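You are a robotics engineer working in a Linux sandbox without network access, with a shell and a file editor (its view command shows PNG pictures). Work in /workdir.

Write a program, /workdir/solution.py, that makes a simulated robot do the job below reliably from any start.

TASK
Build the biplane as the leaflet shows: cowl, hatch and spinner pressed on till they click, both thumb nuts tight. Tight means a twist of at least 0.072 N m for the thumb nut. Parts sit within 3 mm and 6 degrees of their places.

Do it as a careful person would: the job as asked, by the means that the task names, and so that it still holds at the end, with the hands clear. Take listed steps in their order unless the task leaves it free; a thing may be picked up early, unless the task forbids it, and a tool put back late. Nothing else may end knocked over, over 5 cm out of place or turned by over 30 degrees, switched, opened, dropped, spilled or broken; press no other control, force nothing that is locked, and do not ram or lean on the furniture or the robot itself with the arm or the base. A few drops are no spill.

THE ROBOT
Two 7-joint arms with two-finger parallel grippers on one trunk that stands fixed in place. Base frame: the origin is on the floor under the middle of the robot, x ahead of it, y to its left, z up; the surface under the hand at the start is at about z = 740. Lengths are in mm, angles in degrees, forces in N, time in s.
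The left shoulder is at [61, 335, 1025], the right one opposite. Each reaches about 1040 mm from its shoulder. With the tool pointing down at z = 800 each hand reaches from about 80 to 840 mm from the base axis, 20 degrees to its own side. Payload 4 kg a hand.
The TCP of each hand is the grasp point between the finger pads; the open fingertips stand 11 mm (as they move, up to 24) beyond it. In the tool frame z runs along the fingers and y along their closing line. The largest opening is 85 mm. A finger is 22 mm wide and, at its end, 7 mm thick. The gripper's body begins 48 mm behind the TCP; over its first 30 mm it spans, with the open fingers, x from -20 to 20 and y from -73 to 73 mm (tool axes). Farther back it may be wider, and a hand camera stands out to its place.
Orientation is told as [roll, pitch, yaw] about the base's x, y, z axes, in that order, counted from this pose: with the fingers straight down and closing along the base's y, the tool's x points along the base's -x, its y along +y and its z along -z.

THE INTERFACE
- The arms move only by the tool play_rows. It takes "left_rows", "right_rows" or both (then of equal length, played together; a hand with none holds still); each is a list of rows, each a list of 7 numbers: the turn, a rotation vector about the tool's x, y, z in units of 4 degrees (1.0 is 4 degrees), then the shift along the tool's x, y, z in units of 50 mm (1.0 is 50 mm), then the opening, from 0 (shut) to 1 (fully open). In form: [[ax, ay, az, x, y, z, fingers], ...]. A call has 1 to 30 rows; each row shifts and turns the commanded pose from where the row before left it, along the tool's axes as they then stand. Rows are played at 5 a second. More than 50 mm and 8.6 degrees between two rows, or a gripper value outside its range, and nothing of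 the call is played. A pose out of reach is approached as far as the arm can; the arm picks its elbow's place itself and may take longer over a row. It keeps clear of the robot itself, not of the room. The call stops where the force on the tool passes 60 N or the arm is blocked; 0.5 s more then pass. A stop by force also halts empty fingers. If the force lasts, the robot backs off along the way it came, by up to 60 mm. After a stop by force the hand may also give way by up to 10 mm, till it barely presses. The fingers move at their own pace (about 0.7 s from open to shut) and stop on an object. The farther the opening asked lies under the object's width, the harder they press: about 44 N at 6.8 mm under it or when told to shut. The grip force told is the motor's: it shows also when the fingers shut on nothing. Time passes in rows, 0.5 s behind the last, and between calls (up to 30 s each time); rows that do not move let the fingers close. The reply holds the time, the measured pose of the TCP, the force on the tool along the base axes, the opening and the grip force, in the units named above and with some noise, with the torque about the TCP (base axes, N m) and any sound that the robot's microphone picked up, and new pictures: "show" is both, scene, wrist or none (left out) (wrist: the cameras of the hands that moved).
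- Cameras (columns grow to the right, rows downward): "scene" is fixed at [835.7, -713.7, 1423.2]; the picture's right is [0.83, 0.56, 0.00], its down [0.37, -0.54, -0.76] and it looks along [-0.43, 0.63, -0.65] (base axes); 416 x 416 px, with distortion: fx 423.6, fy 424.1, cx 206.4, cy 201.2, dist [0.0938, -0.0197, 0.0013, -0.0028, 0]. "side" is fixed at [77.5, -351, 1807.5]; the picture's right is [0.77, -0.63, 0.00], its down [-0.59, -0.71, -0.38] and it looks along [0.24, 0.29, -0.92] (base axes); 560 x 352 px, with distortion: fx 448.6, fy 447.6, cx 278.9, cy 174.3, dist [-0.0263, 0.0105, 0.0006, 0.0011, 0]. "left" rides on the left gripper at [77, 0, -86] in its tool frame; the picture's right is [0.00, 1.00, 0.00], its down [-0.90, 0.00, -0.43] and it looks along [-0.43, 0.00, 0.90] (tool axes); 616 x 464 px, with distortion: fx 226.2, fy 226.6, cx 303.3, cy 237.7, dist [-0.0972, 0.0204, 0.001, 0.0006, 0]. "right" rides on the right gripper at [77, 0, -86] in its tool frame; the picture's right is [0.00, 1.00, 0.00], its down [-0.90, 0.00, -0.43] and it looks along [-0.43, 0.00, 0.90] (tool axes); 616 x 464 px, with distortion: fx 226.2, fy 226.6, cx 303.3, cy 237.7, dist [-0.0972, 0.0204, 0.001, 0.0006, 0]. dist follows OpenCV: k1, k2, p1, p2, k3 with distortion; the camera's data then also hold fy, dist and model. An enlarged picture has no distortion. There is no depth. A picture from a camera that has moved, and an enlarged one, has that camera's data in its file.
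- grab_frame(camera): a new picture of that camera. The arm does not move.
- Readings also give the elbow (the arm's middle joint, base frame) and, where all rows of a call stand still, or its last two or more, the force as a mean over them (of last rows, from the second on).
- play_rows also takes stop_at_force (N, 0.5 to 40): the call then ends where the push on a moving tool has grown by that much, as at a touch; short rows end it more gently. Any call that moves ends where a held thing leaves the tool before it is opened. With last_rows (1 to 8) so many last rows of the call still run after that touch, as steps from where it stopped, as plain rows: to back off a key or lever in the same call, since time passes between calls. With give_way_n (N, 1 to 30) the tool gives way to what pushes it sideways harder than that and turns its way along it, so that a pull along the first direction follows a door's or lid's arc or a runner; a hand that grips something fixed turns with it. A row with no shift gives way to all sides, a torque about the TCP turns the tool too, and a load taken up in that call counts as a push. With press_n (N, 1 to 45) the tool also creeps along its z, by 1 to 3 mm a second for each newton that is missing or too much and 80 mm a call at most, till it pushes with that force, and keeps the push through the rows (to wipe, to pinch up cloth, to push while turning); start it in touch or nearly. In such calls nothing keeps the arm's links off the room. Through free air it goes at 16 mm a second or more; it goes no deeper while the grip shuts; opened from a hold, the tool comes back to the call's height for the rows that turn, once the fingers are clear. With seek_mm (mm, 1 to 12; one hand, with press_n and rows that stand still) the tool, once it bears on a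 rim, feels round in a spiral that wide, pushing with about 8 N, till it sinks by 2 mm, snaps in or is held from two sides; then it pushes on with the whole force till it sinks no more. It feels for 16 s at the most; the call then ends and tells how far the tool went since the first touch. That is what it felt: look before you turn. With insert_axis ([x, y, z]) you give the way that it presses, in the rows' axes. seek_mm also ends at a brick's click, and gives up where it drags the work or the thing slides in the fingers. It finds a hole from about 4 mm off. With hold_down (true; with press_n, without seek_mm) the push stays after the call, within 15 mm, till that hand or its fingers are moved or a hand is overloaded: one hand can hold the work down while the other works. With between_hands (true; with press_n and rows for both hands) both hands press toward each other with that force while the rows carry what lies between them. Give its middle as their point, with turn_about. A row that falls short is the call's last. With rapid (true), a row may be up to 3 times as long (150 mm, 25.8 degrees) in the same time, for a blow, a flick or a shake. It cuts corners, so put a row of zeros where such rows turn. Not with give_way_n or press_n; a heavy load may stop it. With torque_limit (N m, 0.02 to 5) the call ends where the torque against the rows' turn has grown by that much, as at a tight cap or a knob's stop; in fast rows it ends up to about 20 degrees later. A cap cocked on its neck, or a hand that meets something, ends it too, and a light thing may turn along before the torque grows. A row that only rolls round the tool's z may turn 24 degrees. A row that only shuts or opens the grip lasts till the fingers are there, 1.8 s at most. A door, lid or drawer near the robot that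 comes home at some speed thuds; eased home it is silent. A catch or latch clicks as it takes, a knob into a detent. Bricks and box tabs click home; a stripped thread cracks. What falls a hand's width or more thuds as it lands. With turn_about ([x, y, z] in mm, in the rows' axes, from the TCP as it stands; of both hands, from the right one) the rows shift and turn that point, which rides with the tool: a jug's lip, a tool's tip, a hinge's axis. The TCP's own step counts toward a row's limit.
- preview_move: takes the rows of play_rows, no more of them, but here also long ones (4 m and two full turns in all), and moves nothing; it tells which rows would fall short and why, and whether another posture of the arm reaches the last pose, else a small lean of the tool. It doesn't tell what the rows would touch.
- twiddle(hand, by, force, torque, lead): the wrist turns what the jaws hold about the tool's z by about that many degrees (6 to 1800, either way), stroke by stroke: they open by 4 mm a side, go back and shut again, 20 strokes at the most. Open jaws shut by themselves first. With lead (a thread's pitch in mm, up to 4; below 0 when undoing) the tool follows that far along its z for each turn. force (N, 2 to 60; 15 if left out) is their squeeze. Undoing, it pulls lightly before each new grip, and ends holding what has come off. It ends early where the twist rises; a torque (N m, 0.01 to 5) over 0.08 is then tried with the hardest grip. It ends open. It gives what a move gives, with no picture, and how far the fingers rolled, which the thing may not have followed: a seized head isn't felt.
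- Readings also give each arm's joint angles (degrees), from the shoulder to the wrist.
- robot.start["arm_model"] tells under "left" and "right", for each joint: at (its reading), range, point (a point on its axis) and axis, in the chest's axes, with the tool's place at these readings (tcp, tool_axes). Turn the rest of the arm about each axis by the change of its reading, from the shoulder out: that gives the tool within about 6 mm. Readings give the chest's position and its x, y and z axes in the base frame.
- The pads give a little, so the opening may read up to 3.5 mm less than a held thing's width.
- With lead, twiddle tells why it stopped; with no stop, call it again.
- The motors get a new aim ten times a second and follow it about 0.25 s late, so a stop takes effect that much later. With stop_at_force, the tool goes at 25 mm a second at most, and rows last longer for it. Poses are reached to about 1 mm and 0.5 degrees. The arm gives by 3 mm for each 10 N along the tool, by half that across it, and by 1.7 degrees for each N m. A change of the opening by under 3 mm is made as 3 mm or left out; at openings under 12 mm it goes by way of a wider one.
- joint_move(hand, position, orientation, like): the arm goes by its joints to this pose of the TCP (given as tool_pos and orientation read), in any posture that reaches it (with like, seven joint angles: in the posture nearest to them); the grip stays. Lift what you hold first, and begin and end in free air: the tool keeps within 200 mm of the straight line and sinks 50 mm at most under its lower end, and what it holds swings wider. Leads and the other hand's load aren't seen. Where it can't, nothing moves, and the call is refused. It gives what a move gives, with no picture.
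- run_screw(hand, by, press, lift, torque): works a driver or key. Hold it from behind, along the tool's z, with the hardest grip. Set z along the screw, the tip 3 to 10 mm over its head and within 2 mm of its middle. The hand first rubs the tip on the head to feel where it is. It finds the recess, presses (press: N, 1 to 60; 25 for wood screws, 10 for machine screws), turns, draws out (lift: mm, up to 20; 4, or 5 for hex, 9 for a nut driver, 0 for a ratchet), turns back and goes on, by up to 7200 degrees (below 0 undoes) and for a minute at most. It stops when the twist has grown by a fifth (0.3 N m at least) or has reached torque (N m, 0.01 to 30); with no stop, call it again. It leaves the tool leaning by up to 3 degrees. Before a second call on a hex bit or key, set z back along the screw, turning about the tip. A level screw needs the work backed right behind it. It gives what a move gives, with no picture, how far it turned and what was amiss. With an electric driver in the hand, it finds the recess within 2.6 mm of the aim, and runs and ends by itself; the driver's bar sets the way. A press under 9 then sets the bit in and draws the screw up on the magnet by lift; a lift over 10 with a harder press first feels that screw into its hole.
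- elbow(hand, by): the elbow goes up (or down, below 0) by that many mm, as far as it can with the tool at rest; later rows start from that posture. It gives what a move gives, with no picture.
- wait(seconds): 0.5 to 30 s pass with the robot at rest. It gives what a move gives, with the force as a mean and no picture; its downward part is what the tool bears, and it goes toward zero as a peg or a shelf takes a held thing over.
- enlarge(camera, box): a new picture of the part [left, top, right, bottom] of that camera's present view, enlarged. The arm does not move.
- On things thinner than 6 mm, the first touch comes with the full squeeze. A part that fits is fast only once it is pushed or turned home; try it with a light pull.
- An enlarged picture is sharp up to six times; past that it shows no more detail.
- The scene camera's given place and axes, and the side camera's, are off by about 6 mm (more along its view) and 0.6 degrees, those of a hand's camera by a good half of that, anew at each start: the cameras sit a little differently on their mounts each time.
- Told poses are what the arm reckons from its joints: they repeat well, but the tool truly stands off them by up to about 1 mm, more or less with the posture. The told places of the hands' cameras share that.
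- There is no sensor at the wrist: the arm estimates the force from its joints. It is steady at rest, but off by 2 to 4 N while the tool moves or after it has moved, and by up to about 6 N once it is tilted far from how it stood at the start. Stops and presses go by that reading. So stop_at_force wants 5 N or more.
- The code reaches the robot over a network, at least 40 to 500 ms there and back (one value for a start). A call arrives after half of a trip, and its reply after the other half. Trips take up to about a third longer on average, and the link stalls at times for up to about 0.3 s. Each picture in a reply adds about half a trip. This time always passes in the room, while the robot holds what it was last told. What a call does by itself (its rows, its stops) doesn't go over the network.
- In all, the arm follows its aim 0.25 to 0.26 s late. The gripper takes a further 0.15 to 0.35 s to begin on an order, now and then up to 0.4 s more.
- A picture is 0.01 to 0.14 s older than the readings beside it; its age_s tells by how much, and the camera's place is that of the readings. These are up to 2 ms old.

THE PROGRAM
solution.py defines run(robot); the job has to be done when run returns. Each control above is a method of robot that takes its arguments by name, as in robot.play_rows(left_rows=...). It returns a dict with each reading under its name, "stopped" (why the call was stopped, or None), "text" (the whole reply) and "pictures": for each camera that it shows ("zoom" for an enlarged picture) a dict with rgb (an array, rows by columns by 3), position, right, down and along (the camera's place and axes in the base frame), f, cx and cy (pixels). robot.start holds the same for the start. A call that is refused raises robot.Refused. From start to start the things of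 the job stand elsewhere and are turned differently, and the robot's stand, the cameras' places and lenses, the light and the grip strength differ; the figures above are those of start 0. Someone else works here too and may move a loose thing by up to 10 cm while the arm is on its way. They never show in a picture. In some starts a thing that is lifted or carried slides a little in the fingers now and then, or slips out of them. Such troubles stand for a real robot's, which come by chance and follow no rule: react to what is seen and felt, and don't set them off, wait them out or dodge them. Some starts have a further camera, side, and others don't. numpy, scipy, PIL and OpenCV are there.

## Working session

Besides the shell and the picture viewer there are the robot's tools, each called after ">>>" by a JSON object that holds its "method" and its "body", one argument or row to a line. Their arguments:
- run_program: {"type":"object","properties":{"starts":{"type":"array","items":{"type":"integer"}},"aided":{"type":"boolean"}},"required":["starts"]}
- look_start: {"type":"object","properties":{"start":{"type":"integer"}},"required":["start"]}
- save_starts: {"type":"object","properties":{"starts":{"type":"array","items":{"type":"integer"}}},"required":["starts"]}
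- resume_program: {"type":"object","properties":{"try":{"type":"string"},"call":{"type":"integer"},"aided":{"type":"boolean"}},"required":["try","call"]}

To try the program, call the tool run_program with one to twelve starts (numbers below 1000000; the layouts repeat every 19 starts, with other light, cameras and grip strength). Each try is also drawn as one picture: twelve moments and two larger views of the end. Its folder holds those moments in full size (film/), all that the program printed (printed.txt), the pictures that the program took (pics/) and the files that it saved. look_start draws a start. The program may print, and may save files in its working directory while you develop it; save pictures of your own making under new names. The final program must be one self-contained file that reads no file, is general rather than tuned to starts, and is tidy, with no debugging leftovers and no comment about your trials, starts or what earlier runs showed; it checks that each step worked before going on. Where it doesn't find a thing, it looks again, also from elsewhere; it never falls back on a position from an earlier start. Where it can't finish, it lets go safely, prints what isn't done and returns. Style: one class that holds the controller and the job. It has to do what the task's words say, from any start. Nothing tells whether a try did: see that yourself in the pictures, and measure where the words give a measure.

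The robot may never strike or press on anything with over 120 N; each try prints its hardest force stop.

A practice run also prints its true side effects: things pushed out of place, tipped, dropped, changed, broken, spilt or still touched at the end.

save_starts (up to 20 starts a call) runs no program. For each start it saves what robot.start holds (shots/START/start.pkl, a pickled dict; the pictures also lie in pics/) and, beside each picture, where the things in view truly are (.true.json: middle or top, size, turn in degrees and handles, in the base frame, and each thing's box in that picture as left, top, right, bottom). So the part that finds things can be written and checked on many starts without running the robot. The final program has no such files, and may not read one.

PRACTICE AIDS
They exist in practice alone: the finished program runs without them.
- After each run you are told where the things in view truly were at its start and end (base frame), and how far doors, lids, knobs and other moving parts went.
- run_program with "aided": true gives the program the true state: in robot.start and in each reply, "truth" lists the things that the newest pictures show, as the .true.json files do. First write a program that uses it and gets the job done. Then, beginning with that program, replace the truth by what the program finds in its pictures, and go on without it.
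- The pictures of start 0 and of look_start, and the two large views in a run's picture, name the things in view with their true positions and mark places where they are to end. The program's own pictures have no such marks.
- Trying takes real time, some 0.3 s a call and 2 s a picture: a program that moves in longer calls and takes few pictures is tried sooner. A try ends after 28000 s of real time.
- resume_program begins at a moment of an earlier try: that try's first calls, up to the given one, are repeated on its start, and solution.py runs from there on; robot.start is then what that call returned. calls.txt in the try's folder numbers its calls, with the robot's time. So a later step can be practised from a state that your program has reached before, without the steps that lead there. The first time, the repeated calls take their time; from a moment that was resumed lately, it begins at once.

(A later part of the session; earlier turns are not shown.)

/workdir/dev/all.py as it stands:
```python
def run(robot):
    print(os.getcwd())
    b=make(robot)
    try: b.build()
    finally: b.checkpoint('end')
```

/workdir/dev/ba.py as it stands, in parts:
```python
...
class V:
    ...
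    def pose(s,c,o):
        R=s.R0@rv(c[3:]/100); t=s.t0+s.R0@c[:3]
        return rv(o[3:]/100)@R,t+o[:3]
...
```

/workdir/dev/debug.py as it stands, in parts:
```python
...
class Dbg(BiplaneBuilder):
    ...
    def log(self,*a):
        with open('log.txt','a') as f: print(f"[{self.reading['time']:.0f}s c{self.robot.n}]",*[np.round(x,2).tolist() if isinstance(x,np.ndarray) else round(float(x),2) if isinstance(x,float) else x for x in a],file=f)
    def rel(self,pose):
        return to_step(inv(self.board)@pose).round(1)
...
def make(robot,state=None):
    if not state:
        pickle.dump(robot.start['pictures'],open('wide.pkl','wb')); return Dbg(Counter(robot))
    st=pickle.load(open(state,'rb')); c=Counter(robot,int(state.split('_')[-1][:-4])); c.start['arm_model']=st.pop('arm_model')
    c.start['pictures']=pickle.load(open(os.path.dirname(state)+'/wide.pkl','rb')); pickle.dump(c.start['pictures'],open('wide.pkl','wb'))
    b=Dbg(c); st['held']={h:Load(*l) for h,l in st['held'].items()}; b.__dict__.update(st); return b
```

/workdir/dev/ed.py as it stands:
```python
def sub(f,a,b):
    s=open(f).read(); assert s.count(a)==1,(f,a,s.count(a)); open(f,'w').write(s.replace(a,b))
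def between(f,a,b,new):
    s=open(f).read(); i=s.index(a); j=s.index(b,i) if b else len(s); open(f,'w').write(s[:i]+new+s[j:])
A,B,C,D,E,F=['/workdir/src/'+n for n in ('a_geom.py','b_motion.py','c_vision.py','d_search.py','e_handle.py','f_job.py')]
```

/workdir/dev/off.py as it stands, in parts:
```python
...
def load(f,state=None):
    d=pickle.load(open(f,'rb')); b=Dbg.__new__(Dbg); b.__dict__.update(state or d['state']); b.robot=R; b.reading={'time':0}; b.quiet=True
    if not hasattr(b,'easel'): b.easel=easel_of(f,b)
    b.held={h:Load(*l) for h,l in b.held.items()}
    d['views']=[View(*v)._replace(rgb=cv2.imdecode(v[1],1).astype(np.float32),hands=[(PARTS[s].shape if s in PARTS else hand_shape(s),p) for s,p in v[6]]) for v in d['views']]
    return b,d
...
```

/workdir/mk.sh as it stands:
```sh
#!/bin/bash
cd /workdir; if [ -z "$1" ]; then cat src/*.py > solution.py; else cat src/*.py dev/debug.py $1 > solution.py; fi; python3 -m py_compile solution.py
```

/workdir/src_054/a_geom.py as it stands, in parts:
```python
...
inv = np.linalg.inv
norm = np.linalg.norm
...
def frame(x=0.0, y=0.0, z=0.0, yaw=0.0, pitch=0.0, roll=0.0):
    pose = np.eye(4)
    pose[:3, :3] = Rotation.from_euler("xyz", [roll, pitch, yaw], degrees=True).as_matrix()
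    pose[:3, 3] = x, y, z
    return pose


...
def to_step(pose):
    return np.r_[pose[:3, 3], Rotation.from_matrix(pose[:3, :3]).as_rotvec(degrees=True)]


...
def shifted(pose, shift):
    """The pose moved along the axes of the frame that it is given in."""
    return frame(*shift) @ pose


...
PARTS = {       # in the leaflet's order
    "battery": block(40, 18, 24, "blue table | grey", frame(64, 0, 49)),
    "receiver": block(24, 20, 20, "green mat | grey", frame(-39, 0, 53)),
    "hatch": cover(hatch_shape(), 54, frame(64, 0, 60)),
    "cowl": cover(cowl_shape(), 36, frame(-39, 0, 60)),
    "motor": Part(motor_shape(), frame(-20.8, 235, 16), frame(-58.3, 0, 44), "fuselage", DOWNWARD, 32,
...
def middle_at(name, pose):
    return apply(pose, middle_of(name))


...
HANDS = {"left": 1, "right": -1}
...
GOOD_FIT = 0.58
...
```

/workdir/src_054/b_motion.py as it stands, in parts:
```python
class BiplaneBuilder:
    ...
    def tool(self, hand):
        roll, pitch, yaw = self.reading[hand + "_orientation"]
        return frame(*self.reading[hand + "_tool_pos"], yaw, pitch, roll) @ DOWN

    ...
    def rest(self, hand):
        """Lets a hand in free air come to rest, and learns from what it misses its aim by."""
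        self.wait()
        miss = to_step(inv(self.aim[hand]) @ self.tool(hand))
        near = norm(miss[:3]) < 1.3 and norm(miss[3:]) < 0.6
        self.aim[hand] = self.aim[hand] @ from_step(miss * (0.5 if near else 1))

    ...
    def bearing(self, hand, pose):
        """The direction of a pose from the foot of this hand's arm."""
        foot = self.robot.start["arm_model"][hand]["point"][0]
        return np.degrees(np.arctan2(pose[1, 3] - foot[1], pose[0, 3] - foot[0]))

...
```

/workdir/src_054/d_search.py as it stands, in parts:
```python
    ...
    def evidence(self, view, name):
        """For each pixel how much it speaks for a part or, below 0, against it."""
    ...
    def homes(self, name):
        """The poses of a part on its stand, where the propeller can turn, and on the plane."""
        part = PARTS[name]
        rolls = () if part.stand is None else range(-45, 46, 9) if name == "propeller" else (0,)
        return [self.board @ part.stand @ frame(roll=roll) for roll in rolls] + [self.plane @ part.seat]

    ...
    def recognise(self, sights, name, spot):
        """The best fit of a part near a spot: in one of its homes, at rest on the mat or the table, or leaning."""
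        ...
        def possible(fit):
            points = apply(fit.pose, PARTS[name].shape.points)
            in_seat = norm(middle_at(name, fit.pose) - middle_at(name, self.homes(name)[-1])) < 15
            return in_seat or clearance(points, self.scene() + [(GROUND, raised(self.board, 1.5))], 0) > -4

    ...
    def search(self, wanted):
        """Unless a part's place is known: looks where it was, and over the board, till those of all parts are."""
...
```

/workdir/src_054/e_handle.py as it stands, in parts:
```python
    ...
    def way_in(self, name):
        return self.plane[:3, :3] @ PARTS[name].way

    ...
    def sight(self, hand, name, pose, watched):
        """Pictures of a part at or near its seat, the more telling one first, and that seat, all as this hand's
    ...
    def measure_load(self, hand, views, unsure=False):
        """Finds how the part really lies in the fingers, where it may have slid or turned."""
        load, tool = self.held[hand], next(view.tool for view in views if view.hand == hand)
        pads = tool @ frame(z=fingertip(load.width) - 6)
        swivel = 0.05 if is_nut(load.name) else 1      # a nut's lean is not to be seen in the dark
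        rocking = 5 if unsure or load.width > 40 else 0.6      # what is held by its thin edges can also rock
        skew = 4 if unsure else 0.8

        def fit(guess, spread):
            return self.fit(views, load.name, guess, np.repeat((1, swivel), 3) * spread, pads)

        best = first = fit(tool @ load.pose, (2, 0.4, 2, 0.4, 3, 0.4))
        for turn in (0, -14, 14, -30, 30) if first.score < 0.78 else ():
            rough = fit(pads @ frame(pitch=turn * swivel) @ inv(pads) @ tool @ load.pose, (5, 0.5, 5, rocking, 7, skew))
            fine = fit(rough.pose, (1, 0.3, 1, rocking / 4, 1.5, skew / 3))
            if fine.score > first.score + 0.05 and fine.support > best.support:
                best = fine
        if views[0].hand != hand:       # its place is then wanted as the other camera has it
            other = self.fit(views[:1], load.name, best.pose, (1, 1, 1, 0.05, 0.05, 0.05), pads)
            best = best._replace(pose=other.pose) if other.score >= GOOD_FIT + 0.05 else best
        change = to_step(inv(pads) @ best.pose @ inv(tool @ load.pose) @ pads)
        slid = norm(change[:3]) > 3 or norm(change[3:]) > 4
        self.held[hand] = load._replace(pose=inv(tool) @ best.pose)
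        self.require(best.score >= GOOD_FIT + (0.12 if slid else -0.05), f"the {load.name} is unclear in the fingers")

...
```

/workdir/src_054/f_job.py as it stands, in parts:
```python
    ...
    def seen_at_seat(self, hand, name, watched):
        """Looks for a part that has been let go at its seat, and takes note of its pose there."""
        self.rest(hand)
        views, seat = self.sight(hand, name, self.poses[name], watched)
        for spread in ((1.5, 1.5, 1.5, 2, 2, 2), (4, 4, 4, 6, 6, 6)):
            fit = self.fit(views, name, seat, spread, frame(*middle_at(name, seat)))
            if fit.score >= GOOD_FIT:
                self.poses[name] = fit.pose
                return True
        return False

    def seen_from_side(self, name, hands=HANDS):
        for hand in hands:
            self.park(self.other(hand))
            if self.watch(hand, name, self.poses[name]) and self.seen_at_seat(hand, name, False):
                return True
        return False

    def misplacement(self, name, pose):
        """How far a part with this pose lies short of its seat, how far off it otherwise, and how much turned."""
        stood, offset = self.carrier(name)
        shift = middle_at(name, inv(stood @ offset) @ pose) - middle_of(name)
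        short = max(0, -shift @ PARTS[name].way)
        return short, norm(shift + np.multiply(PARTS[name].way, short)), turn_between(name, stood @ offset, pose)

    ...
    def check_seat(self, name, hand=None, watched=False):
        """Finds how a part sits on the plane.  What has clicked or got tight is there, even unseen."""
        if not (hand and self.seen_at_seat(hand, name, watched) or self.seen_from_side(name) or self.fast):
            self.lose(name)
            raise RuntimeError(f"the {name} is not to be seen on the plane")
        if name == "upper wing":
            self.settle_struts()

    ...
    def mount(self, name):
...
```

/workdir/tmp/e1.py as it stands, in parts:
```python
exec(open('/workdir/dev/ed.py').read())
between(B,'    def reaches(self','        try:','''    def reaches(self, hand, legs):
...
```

View /workdir/tmp/m.png

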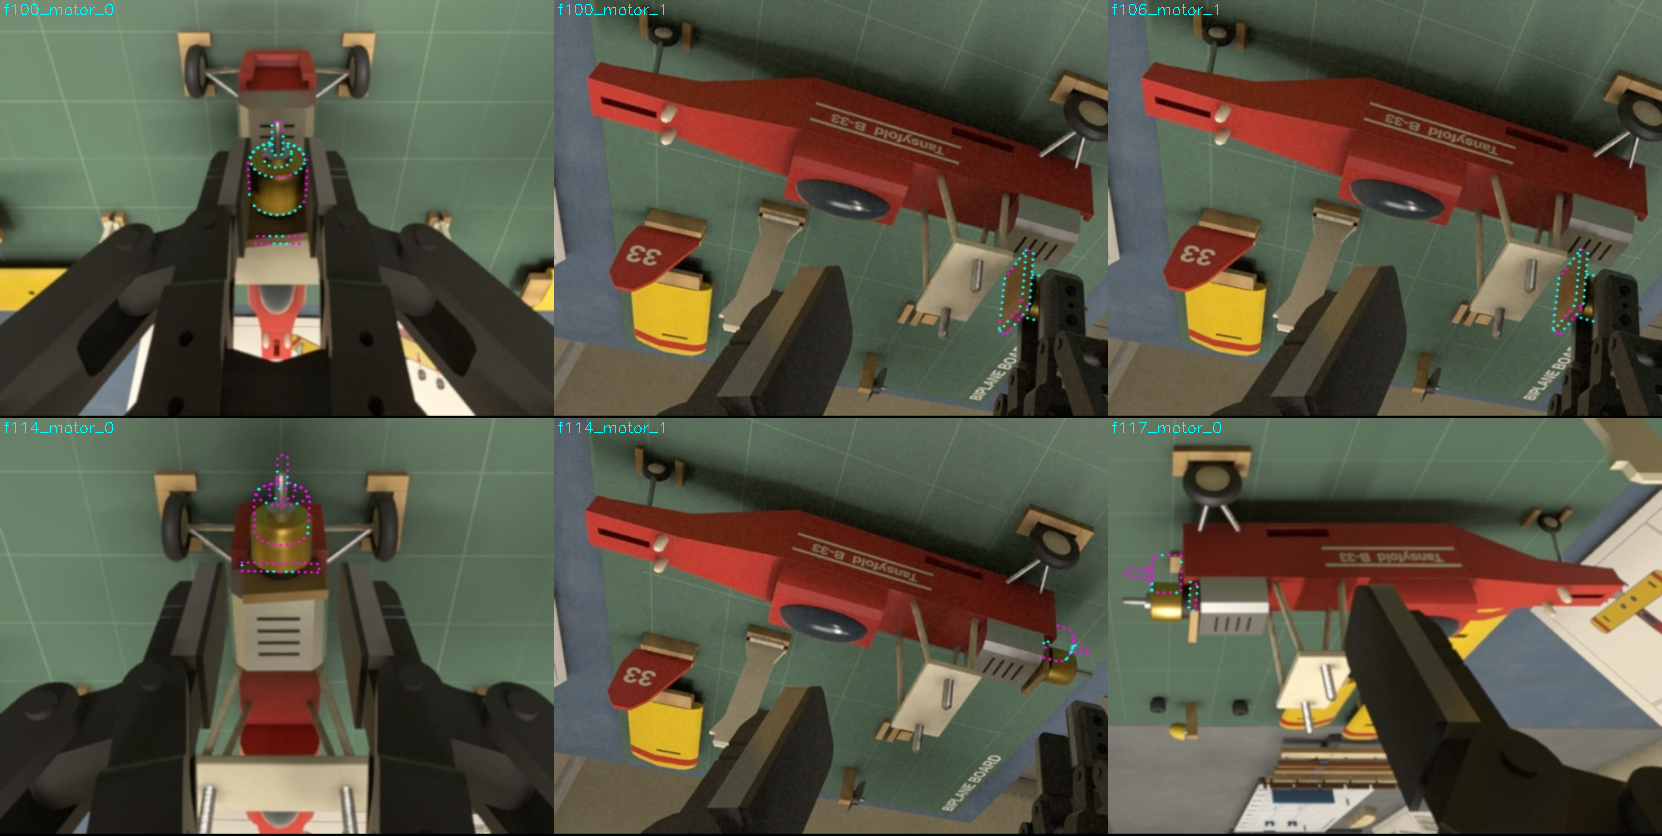

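```bash
cd /workdir && for f in runs/054_start*/log.txt runs/051_start*/log.txt; do echo -n "$(echo $f | cut -c6-17) "; sed -n '/MOUNT motor/,/DONE motor/p' $f | awk '/watch/{if(!w)w=$NF} /carry/{c=1} c==1&&/fit[0-9]+ motor/{print w,$5,$7,$9,$10,$11,$12,$13,$14; c=2} /push/&&!p{p=1; print $8}' | tr '\n' ' '; echo; done
```

```text
054_start213 114.6] 0.88 0.10 [0.7, -0.5, -1.1, 0.1, -0.4, 0.1] -4.8] 
054_start214 115.3] 0.87 0.10 [0.4, 0.3, -0.6, 0.0, -0.5, 0.0] -36.4] 
054_start215 114.5] 0.82 0.10 [-0.6, 0.3, 0.0, 0.0, -0.3, 0.1] -36.3] 
054_start216 114.7] 0.90 0.10 [-0.7, -0.1, 0.2, 0.0, -0.5, -0.2] -3.9] 
054_start217 115.1] 0.87 0.09 [-0.1, -0.0, -0.2, 0.0, -0.1, -0.2] -4.0] 
054_start218 115.1] 0.79 0.09 [-0.6, 0.2, 0.3, 0.0, -0.5, -0.1] -4.1] 
054_start220 115.1] 0.87 0.10 [-0.3, 0.0, 0.1, -0.0, -0.5, -0.2] -4.2] 
054_start221 89.7] 0.87 0.10 [-0.8, 0.3, 0.6, 0.0, -0.3, 0.2] -3.7] 
054_start222 114.6] 0.86 0.09 [0.6, 0.4, -0.8, -0.1, -0.3, 0.3] -4.7] 
054_start223 89.2] 0.88 0.10 [0.5, -0.0, -0.3, 0.0, -0.4, -0.1] -4.2] 
054_start224 115.1] 0.74 0.10 [0.2, -0.3, -1.3, 0.1, 2.3, -0.0] -33.9] 
054_start225 115.3] 0.95 0.08 [-0.3, 0.6, -0.1, 0.0, -0.8, -0.1] -4.4] 
051_start201 115.5] 0.89 0.08 [0.7, 0.0, -1.0, 0.0, -0.3, 0.0] -4.9] 
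051_start202 90.2] 0.87 0.09 [0.8, 0.3, -0.7, 0.0, -0.7, 0.1] -4.8] 
051_start203 114.6] 0.92 0.09 [0.5, -0.4, -1.3, -0.0, -0.2, 0.1] -4.9] 
051_start204 114.8] 0.86 0.11 [-0.8, -0.3, 0.0, 0.0, -0.7, -0.2] -3.9] 
051_start205 115.2] 0.88 0.09 [0.3, -0.1, -0.8, 0.0, -0.4, 0.2] -4.6] 
051_start206 115.1] 0.85 0.09 [0.5, 0.1, -0.9, 0.1, -0.1, -0.1] -4.6] 
051_start207 90.3] 0.87 0.11 [-0.7, -0.4, 0.5, 0.0, -0.4, -0.1] -4.1] 
051_start208 114.7] 0.91 0.09 [0.2, 0.2, -0.8, 0.0, -0.4, -0.2] -4.6] 
051_start209 115.1] 0.86 0.10 [-0.5, -0.4, 0.0, 0.0, -0.4, 0.1] -3.8] 
051_start210 115.3] 0.87 0.09 [-0.6, 0.4, 0.4, -0.0, -0.5, -0.0] -3.7] 
051_start211 114.4] 0.73 0.10 [-0.0, 0.1, -1.7, -0.1, 0.1, 0.0] -35.1] 
051_start212 114.4] 0.87 0.09 [0.5, -0.7, -0.9, 0.0, -0.3, -0.0] -4.7] 
```

```bash
cd /workdir && python - <<'E'
exec(open('/workdir/dev/ed.py').read())
between(F,'        """Looks for a part that has been let go at its seat','    def seen_from_side',
'''        """Looks for a part that has been let go at its seat or on the way in, and takes note of its pose there."""
        self.rest(hand)
        short = self.misplacement(name, self.poses[name])[0]
        views, seat = self.sight(hand, name, self.poses[name], watched)
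        guesses = [seat] + [shifted(seat, -self.way_in(name) * short)] * (short > 3)
        for spread in ((1.5, 1.5, 1.5, 2, 2, 2), (4, 4, 4, 6, 6, 6)):
            fit = max((self.fit(views, name, guess, spread, frame(*middle_at(name, guess))) for guess in guesses),
                      key=lambda each: each.score)
            if fit.score >= GOOD_FIT:
                self.poses[name] = fit.pose
                return True
        return False

''')
sub(D,"""            in_seat = norm(middle_at(name, fit.pose) - middle_at(name, self.homes(name)[-1])) < 15
""","""            astray = norm(middle_at(name, fit.pose) - middle_at(name, self.homes(name)[-1]))
            in_seat = astray < max(15, PARTS[name].depth)
""")
import pickle
d=pickle.load(open('runs/054_start224/f111_fuselage.pkl','rb'))
st=dict(d['state']); st['arm_model']=pickle.load(open('runs/054_start224/state_321.pkl','rb'))['arm_model']
pickle.dump(st,open('runs/054_start224/state_362.pkl','wb'))
E
sed -i 's/\] \* (short > 3)/] * int(short > 3)/' src/f_job.py
cat > dev/t33.py <<'E'
exec(open('/workdir/dev/off.py').read())
b,d=load('/workdir/runs/054_start224/f134_Rmotor.pkl'); b.tried=[]
s=[(v,b.evidence(v,'motor')) for v in d['views']]
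f=b.recognise(s,'motor',d['spot']); print(f.score,b.rel(f.pose))
E
python dev/t33.py
cat > dev/r4.py <<'E'
def run(robot):
    b=make(robot,'/workdir/runs/054_start224/state_362.pkl'); b.aim={h:b.tool(h) for h in HANDS}; b.tried=[]
    b.check_seat('motor','left',True)
    b.log(np.array(b.misplacement('motor',b.poses['motor'])))
    b.mount('motor')
E
./mk.sh dev/r4.py
```

```text
0.8027962028358567 [-58.8   0.5  67.7 174.5   0.8   5.7]
```

>>> {"method": "resume_program", "body": {
  "try": "054_start224",
  "call": 362
}}

```text
start 224: the program ran to its end; ended at 644 s after 30 calls; force stops 0; side effects: none; picture: runs/055_start224/film.png
truly, at the start (base frame, mm): lower wing middle [643.0, 332.0, 768.0], turned -90.0 degrees; lower wing middle [563.0, -261.0, 768.0], turned -90.0 degrees; wing strut middle [576.0, 170.0, 799.0], turned -90.0 degrees; wing strut middle [576.0, -100.0, 799.0], turned -90.0 degrees; upper wing middle [643.0, -205.0, 768.0], turned -90.0 degrees; tailplane middle [564.0, 340.0, 766.0], turned -90.0 degrees; tail fin middle [645.0, 214.0, 781.0], turned -90.0 degrees; micro receiver middle [339.0, 103.0, 762.0], turned -92.0 degrees; two-cell battery middle [355.0, -141.0, 764.0], turned 8.0 degrees; nose motor middle [437.0, 270.0, 768.0], turned -90.0 degrees; small propeller middle [459.0, 370.0, 782.0], turned -90.0 degrees; thumb nut middle [397.0, -292.0, 758.0], turned 141.0 degrees; thumb nut middle [488.0, -299.0, 758.0], turned 6.0 degrees; top cowl middle [384.0, 194.0, 761.0], turned 177.0 degrees; canopy hatch middle [509.0, -113.0, 766.0], turned 110.0 degrees; spinner cone middle [419.0, -305.0, 781.0], turned -90.0 degrees
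truly, at the end (base frame, mm): lower wing middle [643.0, 332.0, 768.0], turned -90.0 degrees; lower wing middle [563.0, -261.0, 768.0], turned -90.0 degrees; wing strut middle [576.0, 170.0, 799.0], turned -90.0 degrees; wing strut middle [576.0, -100.0, 799.0], turned -90.0 degrees; upper wing middle [643.0, -205.0, 768.0], turned -90.0 degrees; tailplane middle [564.0, 340.0, 766.0], turned -90.0 degrees; tail fin middle [646.0, 213.0, 781.0], turned -90.0 degrees; micro receiver middle [441.0, 36.0, 815.0], turned -90.0 degrees; two-cell battery middle [543.0, 36.0, 813.0], turned -90.0 degrees; nose motor middle [400.0, 36.0, 796.0], turned -90.0 degrees; small propeller middle [459.0, 370.0, 782.0], turned -90.0 degrees; thumb nut middle [397.0, -292.0, 758.0], turned 141.0 degrees; thumb nut middle [488.0, -299.0, 758.0], turned 6.0 degrees; top cowl middle [441.0, 35.0, 821.0], turned 90.0 degrees; canopy hatch middle [544.0, 35.0, 826.0], turned 90.0 degrees; spinner cone middle [417.0, -305.0, 779.0], turned -90.0 degrees
```

```bash
cd /workdir && cut -c1-180 runs/055_start224/log.txt; for s in 218 220 221 222; do echo == $s; grep -B7 -m2 "TROUBLE" runs/054_start$s/log.txt | grep -v "cand\|CHECK" | cut -c1-170; done; echo == 224; grep -B7 -m1 "TROUBLE" runs/054_start224/log.txt | cut -c1-170
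```

```text
[593s c365] fit1 fuselage 0.94 doubt 0.33 d [0.6, -1.0, 0.1, 0.0, 0.0, 0.1]
[593s c365] fit2 fuselage 0.97 doubt 0.24 d [0.8, -0.7, -0.3, 0.0, -0.1, -0.1]
[593s c365] fit3 fuselage 0.97 doubt 0.24 d [0.1, 0.3, -0.3, 0.0, -0.1, -0.2]
[593s c365] fit4 motor 0.26 doubt 0.23 d [0.7, 0.9, 2.6, 0.4, -0.1, -0.7]
[593s c365] fit5 motor 0.93 doubt 0.08 d [-0.4, 1.0, -0.0, -5.3, -1.2, -0.1]
[593s c365] [21.28, 1.06, 5.45]
[593s c365] CHECKPOINT before motor call 365 real 240 cpu 1
[593s c365] ==== MOUNT motor
[593s c365] PUSH HOME motor [21.28, 1.06, 5.45]
[597s c369] PLAN motor left grip [-21.0, 0.0, -6.0, 0.0, 0.0, 0.0] gap 16 from [-58.4, 0.2, 65.7, -5.3, -1.2, 0.1] lean 5 to [-58.0, -0.8, 44.0, 0.0, 0.0, 0.2] 1.1s
[601s c372] fit6 motor 0.94 doubt 0.18 d [-0.3, -0.1, 0.1, -0.0, -0.0, 0.2]
[606s c375] fingers left 0.0 -> 22.0 41.7
[610s c378] push stopped left [0.6, 0.1, -23.4] dF [-1.0, -1.0, -1.0] w 22.0
[616s c379] wiggle 0.6 [0.9, -0.2, -1.2] [-2.0, -1.0, 3.0]
[619s c381] push stopped left [-0.1, 0.3, -22.0] dF [2.0, -0.0, -2.0] w 22.0
[624s c382] wiggle 0.6 [-0.2, -0.6, -1.7] [-1.0, -1.0, 1.0]
[627s c384] push stopped left [0.0, 0.4, -20.0] dF [0.0, 2.0, -3.0] w 22.0
[632s c385] wiggle 0.6 [0.2, -0.4, -1.7] [-0.0, -0.0, 4.0]
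[638s c387] push stopped left [-0.5, 0.7, -3.4] dF [1.0, -3.0, -2.0] w 21.6
[639s c388] RELEASE motor rel seat [0.0, 0.3, -0.3, -5.3, -1.0, -0.1]
[640s c389] fingers left 32.0 -> 32.3 0.1
[643s c392] fit7 fuselage 0.86 doubt 0.29 d [0.3, 0.7, -0.1, -0.1, -0.0, -0.1]
[643s c392] fit8 motor 0.89 doubt 0.38 d [-0.2, 0.1, 0.6, 0.3, -1.4, 0.1]
[643s c392] ==== DONE motor True rel seat [-0.3, 0.2, 1.0, 0.2, -1.4, 0.1]
== 218
[276s c142] rec36 receiver 0.93 [40.0, 315.3, 0.3, -0.1, -0.0, 175.1] awk 0 2.1s
[290s c150] rec38 cowl 0.89 [-16.1, 393.2, 0.6, 0.1, -0.2, 125.1] awk 0 1.7s
[301s c154] PLAN battery right grip [0.0, 0.0, 15.0, 0.0, 0.0, 0.0] gap 16 from [-7.0, -147.2, -0.3, -0.0, 0.0, 80.4] lean 0 to [64.0, 0.0, 49.0, 0.0, 0.0, -0.0] 2.5s
[306s c157] fit39 battery 0.94 doubt 0.17 d [0.2, 0.9, -0.0, -0.0, -0.0, 0.3]
[313s c160] fingers right 0.0 -> 0.0 17.7
[313s c160] !! TROUBLE battery RuntimeError('the fingers missed the battery')
== 220
[1414s c758] RELEASE right nut at [-41.4, -245.9, 13.3, -67.0, 88.2, 51.2] awk 105
[1416s c759] fingers right 27.3 -> 27.1 0.0
[1435s c769] rec188 right nut 0.88 [-41.8, -248.4, 9.5, -57.8, 76.2, 57.5] awk 90 1.1s
[1435s c769] NO PLAN right nut 0.0s
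[1435s c770] PLAN right nut right grip [3.0, 0.0, 2.0, 0.0, -75.0, 0.0] gap 16 from [-41.8, -248.4, 9.5, -57.6, 76.0, 57.6] lean 15 to None 0.1s
[1452s c774] fit189 right nut 0.75 doubt 0.20 d [-0.0, 0.4, -0.0, 0.0, -0.0, 0.5]
[1457s c777] fingers right 0.0 -> 0.0 24.9
[1457s c777] !! TROUBLE right nut RuntimeError('the fingers missed the right nut')
== 221
[511s c345] fit89 propeller 0.91 doubt 0.17 d [-0.1, 0.1, -0.1, -0.1, 0.5, 0.2]
[511s c345] ==== DONE propeller True rel seat [0.1, -0.0, -0.1, -0.2, -1.4, 0.0]
[511s c345] ==== MOUNT spinner
[521s c350] PLAN spinner right grip [-12.0, 0.0, -6.0, 0.0, 0.0, 0.0] gap 16 from [-52.2, -340.0, 30.0, 0.0, -3.5, -0.0] lean 3 to [-94.7, -0.3, 44.0, 0.0, 0.0, 0.3] 0.5s
[527s c353] fit90 spinner 0.47 doubt 0.31 d [1.5, -3.2, 0.0, 0.0, 0.0, -0.4]
[527s c353] fit91 spinner 0.45 doubt 0.59 d [1.5, -3.2, 0.1, 0.1, -0.0, -0.6]
[527s c353] !! TROUBLE spinner RuntimeError('the spinner is not where it was')
--
[558s c374] NO PLAN spinner 0.8s
[558s c381] PLAN spinner right grip [-17.0, 0.0, 2.0, 0.0, 45.0, 0.0] gap 16 from [-56.9, -341.2, 16.7, -4.0, -56.2, -7.1] lean 11 to None 0.7s
[588s c384] fit95 spinner 0.94 doubt 0.31 d [-0.5, 0.1, -0.0, 0.0, 0.0, -0.2]
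[594s c387] fingers right 0.0 -> 15.6 25.4
[594s c387] way out [-15.0, 4.0, 3.0]
   c389 play_rows {'right hand out of reach, approached as far as the arm can': 'row 2 (row 2: joint 4, 7 at its end (1 is at the shoulder); short by 5.0 mm and 0.0 degre
   c390 play_rows {'stopped': 'stopped in row 7 (right hand): the held thing left the tool'}
[600s c391] !! TROUBLE spinner RuntimeError('the spinner slipped out of the fingers')
== 222
[192s c121] fit32 easel 0.54 doubt 0.93 d [3.2, -21.2, 0.0, 0.0, -0.2, -0.0]
[192s c121] fit33 easel 0.30 doubt 1.43 d [-9.9, 19.8, -0.0, -0.0, -0.0, 17.5]
[209s c130] rec35 cowl 0.90 [-85.7, 355.5, 1.2, 0.0, 0.3, 39.8] awk 0 2.0s
[217s c134] PLAN battery right grip [0.0, 0.0, 15.0, 0.0, 0.0, 0.0] gap 16 from [-146.6, -278.1, 0.1, 0.0, -0.0, 113.8] lean 0 to [64.0, 0.0, 49.0, 0.0, 0.0, 0.0] 1.4s
[222s c137] fit36 battery 0.04 doubt 2.12 d [-0.4, -0.2, 0.0, -0.0, 0.0, -0.2]
[222s c137] fit37 battery 0.05 doubt 2.24 d [-0.4, -0.4, -0.0, -0.1, 0.1, -1.2]
[222s c137] !! TROUBLE battery RuntimeError('the battery is not where it was')
== 224
[263s c163] fit49 battery 0.92 doubt 0.15 d [-0.1, -0.1, 0.2, -0.8, 0.8, -0.4]
[263s c163] ==== DONE battery True rel seat [-0.2, -0.4, 0.4, -0.7, 0.9, -0.4]
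[263s c163] CHECKPOINT before receiver call 163 real 166 cpu 21
[263s c163] ==== MOUNT receiver
[274s c168] PLAN receiver left grip [0.0, 0.0, 11.0, 0.0, 0.0, 0.0] gap 16 from [-140.7, 67.7, 0.3, 0.0, -0.0, -2.0] lean 0 to [-39.4, 0.4, 53.0, 0.0, 0.0, -0.0] 1.1s
[285s c172] fit50 receiver 0.94 doubt 0.19 d [0.3, -0.3, 0.0, 0.0, -0.0, -0.1]
[291s c175] fingers left 0.0 -> 0.0 34.1
[291s c175] !! TROUBLE receiver RuntimeError('the fingers missed the receiver')
```

```bash
cd /workdir && python - <<'E'
exec(open('/workdir/dev/ed.py').read())
sub(E,"""        rocking = 5 if unsure or load.width > 40 else 0.6      # what is held by its thin edges can also rock
""","""        rocking = 5 if unsure or load.width > 40 or load.name == "motor" else 0.6      # thin edges, or a round body
""")
E
cat > dev/t34.py <<'E'
exec(open('/workdir/dev/off.py').read())
import re
for r in ['054_start224','051_start211','054_start218','054_start215','054_start213']:
    txt=open(f'/workdir/runs/{r}/log.txt').read().split('carry motor')[1]; n=int(re.search(r'fit(\d+) motor',txt).group(1))
    b,d=load(f'/workdir/runs/{r}/f{n:03d}_motor.pkl'); b.tried=[]
    h=next(iter(b.held)); old=b.held[h].pose; v=d['views']; pads=d['pivot']
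    for sp in ((2,.4,2,.4,3,.4),(2,.5,2,3,3,.4)):
        f=b.fit(v,'motor',d['guess'],sp,pads); print(r,round(f.score,2),to_step(inv(pads)@f.pose@inv(d['guess'])@pads).round(1))
    b.measure_load(h,v); t=v[0].tool if v[0].hand==h else v[1].tool
    print('   ->',to_step(inv(pads)@t@b.held[h].pose@inv(t@old)@pads).round(1))
E
python dev/t34.py
```

```text
054_start224 0.72 [ 0.3 -0.4 -1.3  0.1  1.7 -0. ]
054_start224 0.9 [ 0.1 -0.4 -1.1  7.   1.2  0. ]
   -> [ 0.1 -0.4 -1.   8.1  1.  -0.4]
051_start211 0.73 [-0.   0.1 -1.7 -0.1  0.   0. ]
051_start211 0.89 [-0.1  0.1 -1.5 -6.4  0.9 -0. ]
   -> [-0.1  0.1 -1.5 -7.7  0.9 -0. ]
054_start218 0.81 [-0.6  0.2  0.3  0.  -0.6 -0. ]
054_start218 0.8 [-0.6  0.2  0.3  0.7 -0.5 -0. ]
   -> [-0.6  0.2  0.3  0.  -0.6 -0. ]
054_start215 0.82 [-0.6  0.3  0.   0.  -0.3  0.1]
054_start215 0.83 [-0.6  0.3  0.   0.1 -0.3  0.1]
   -> [-0.6  0.3  0.   0.  -0.3  0.1]
054_start213 0.88 [ 0.7 -0.5 -1.1  0.  -0.4  0. ]
054_start213 0.89 [ 0.7 -0.5 -1.1  0.6 -0.4  0. ]
   -> [ 0.7 -0.5 -1.1  0.  -0.4  0. ]
```

```bash
cd /workdir && ./mk.sh dev/all.py && cp -r src src_056 && awk 'length>120' src/*.py | head
```

```text
(no output)
```

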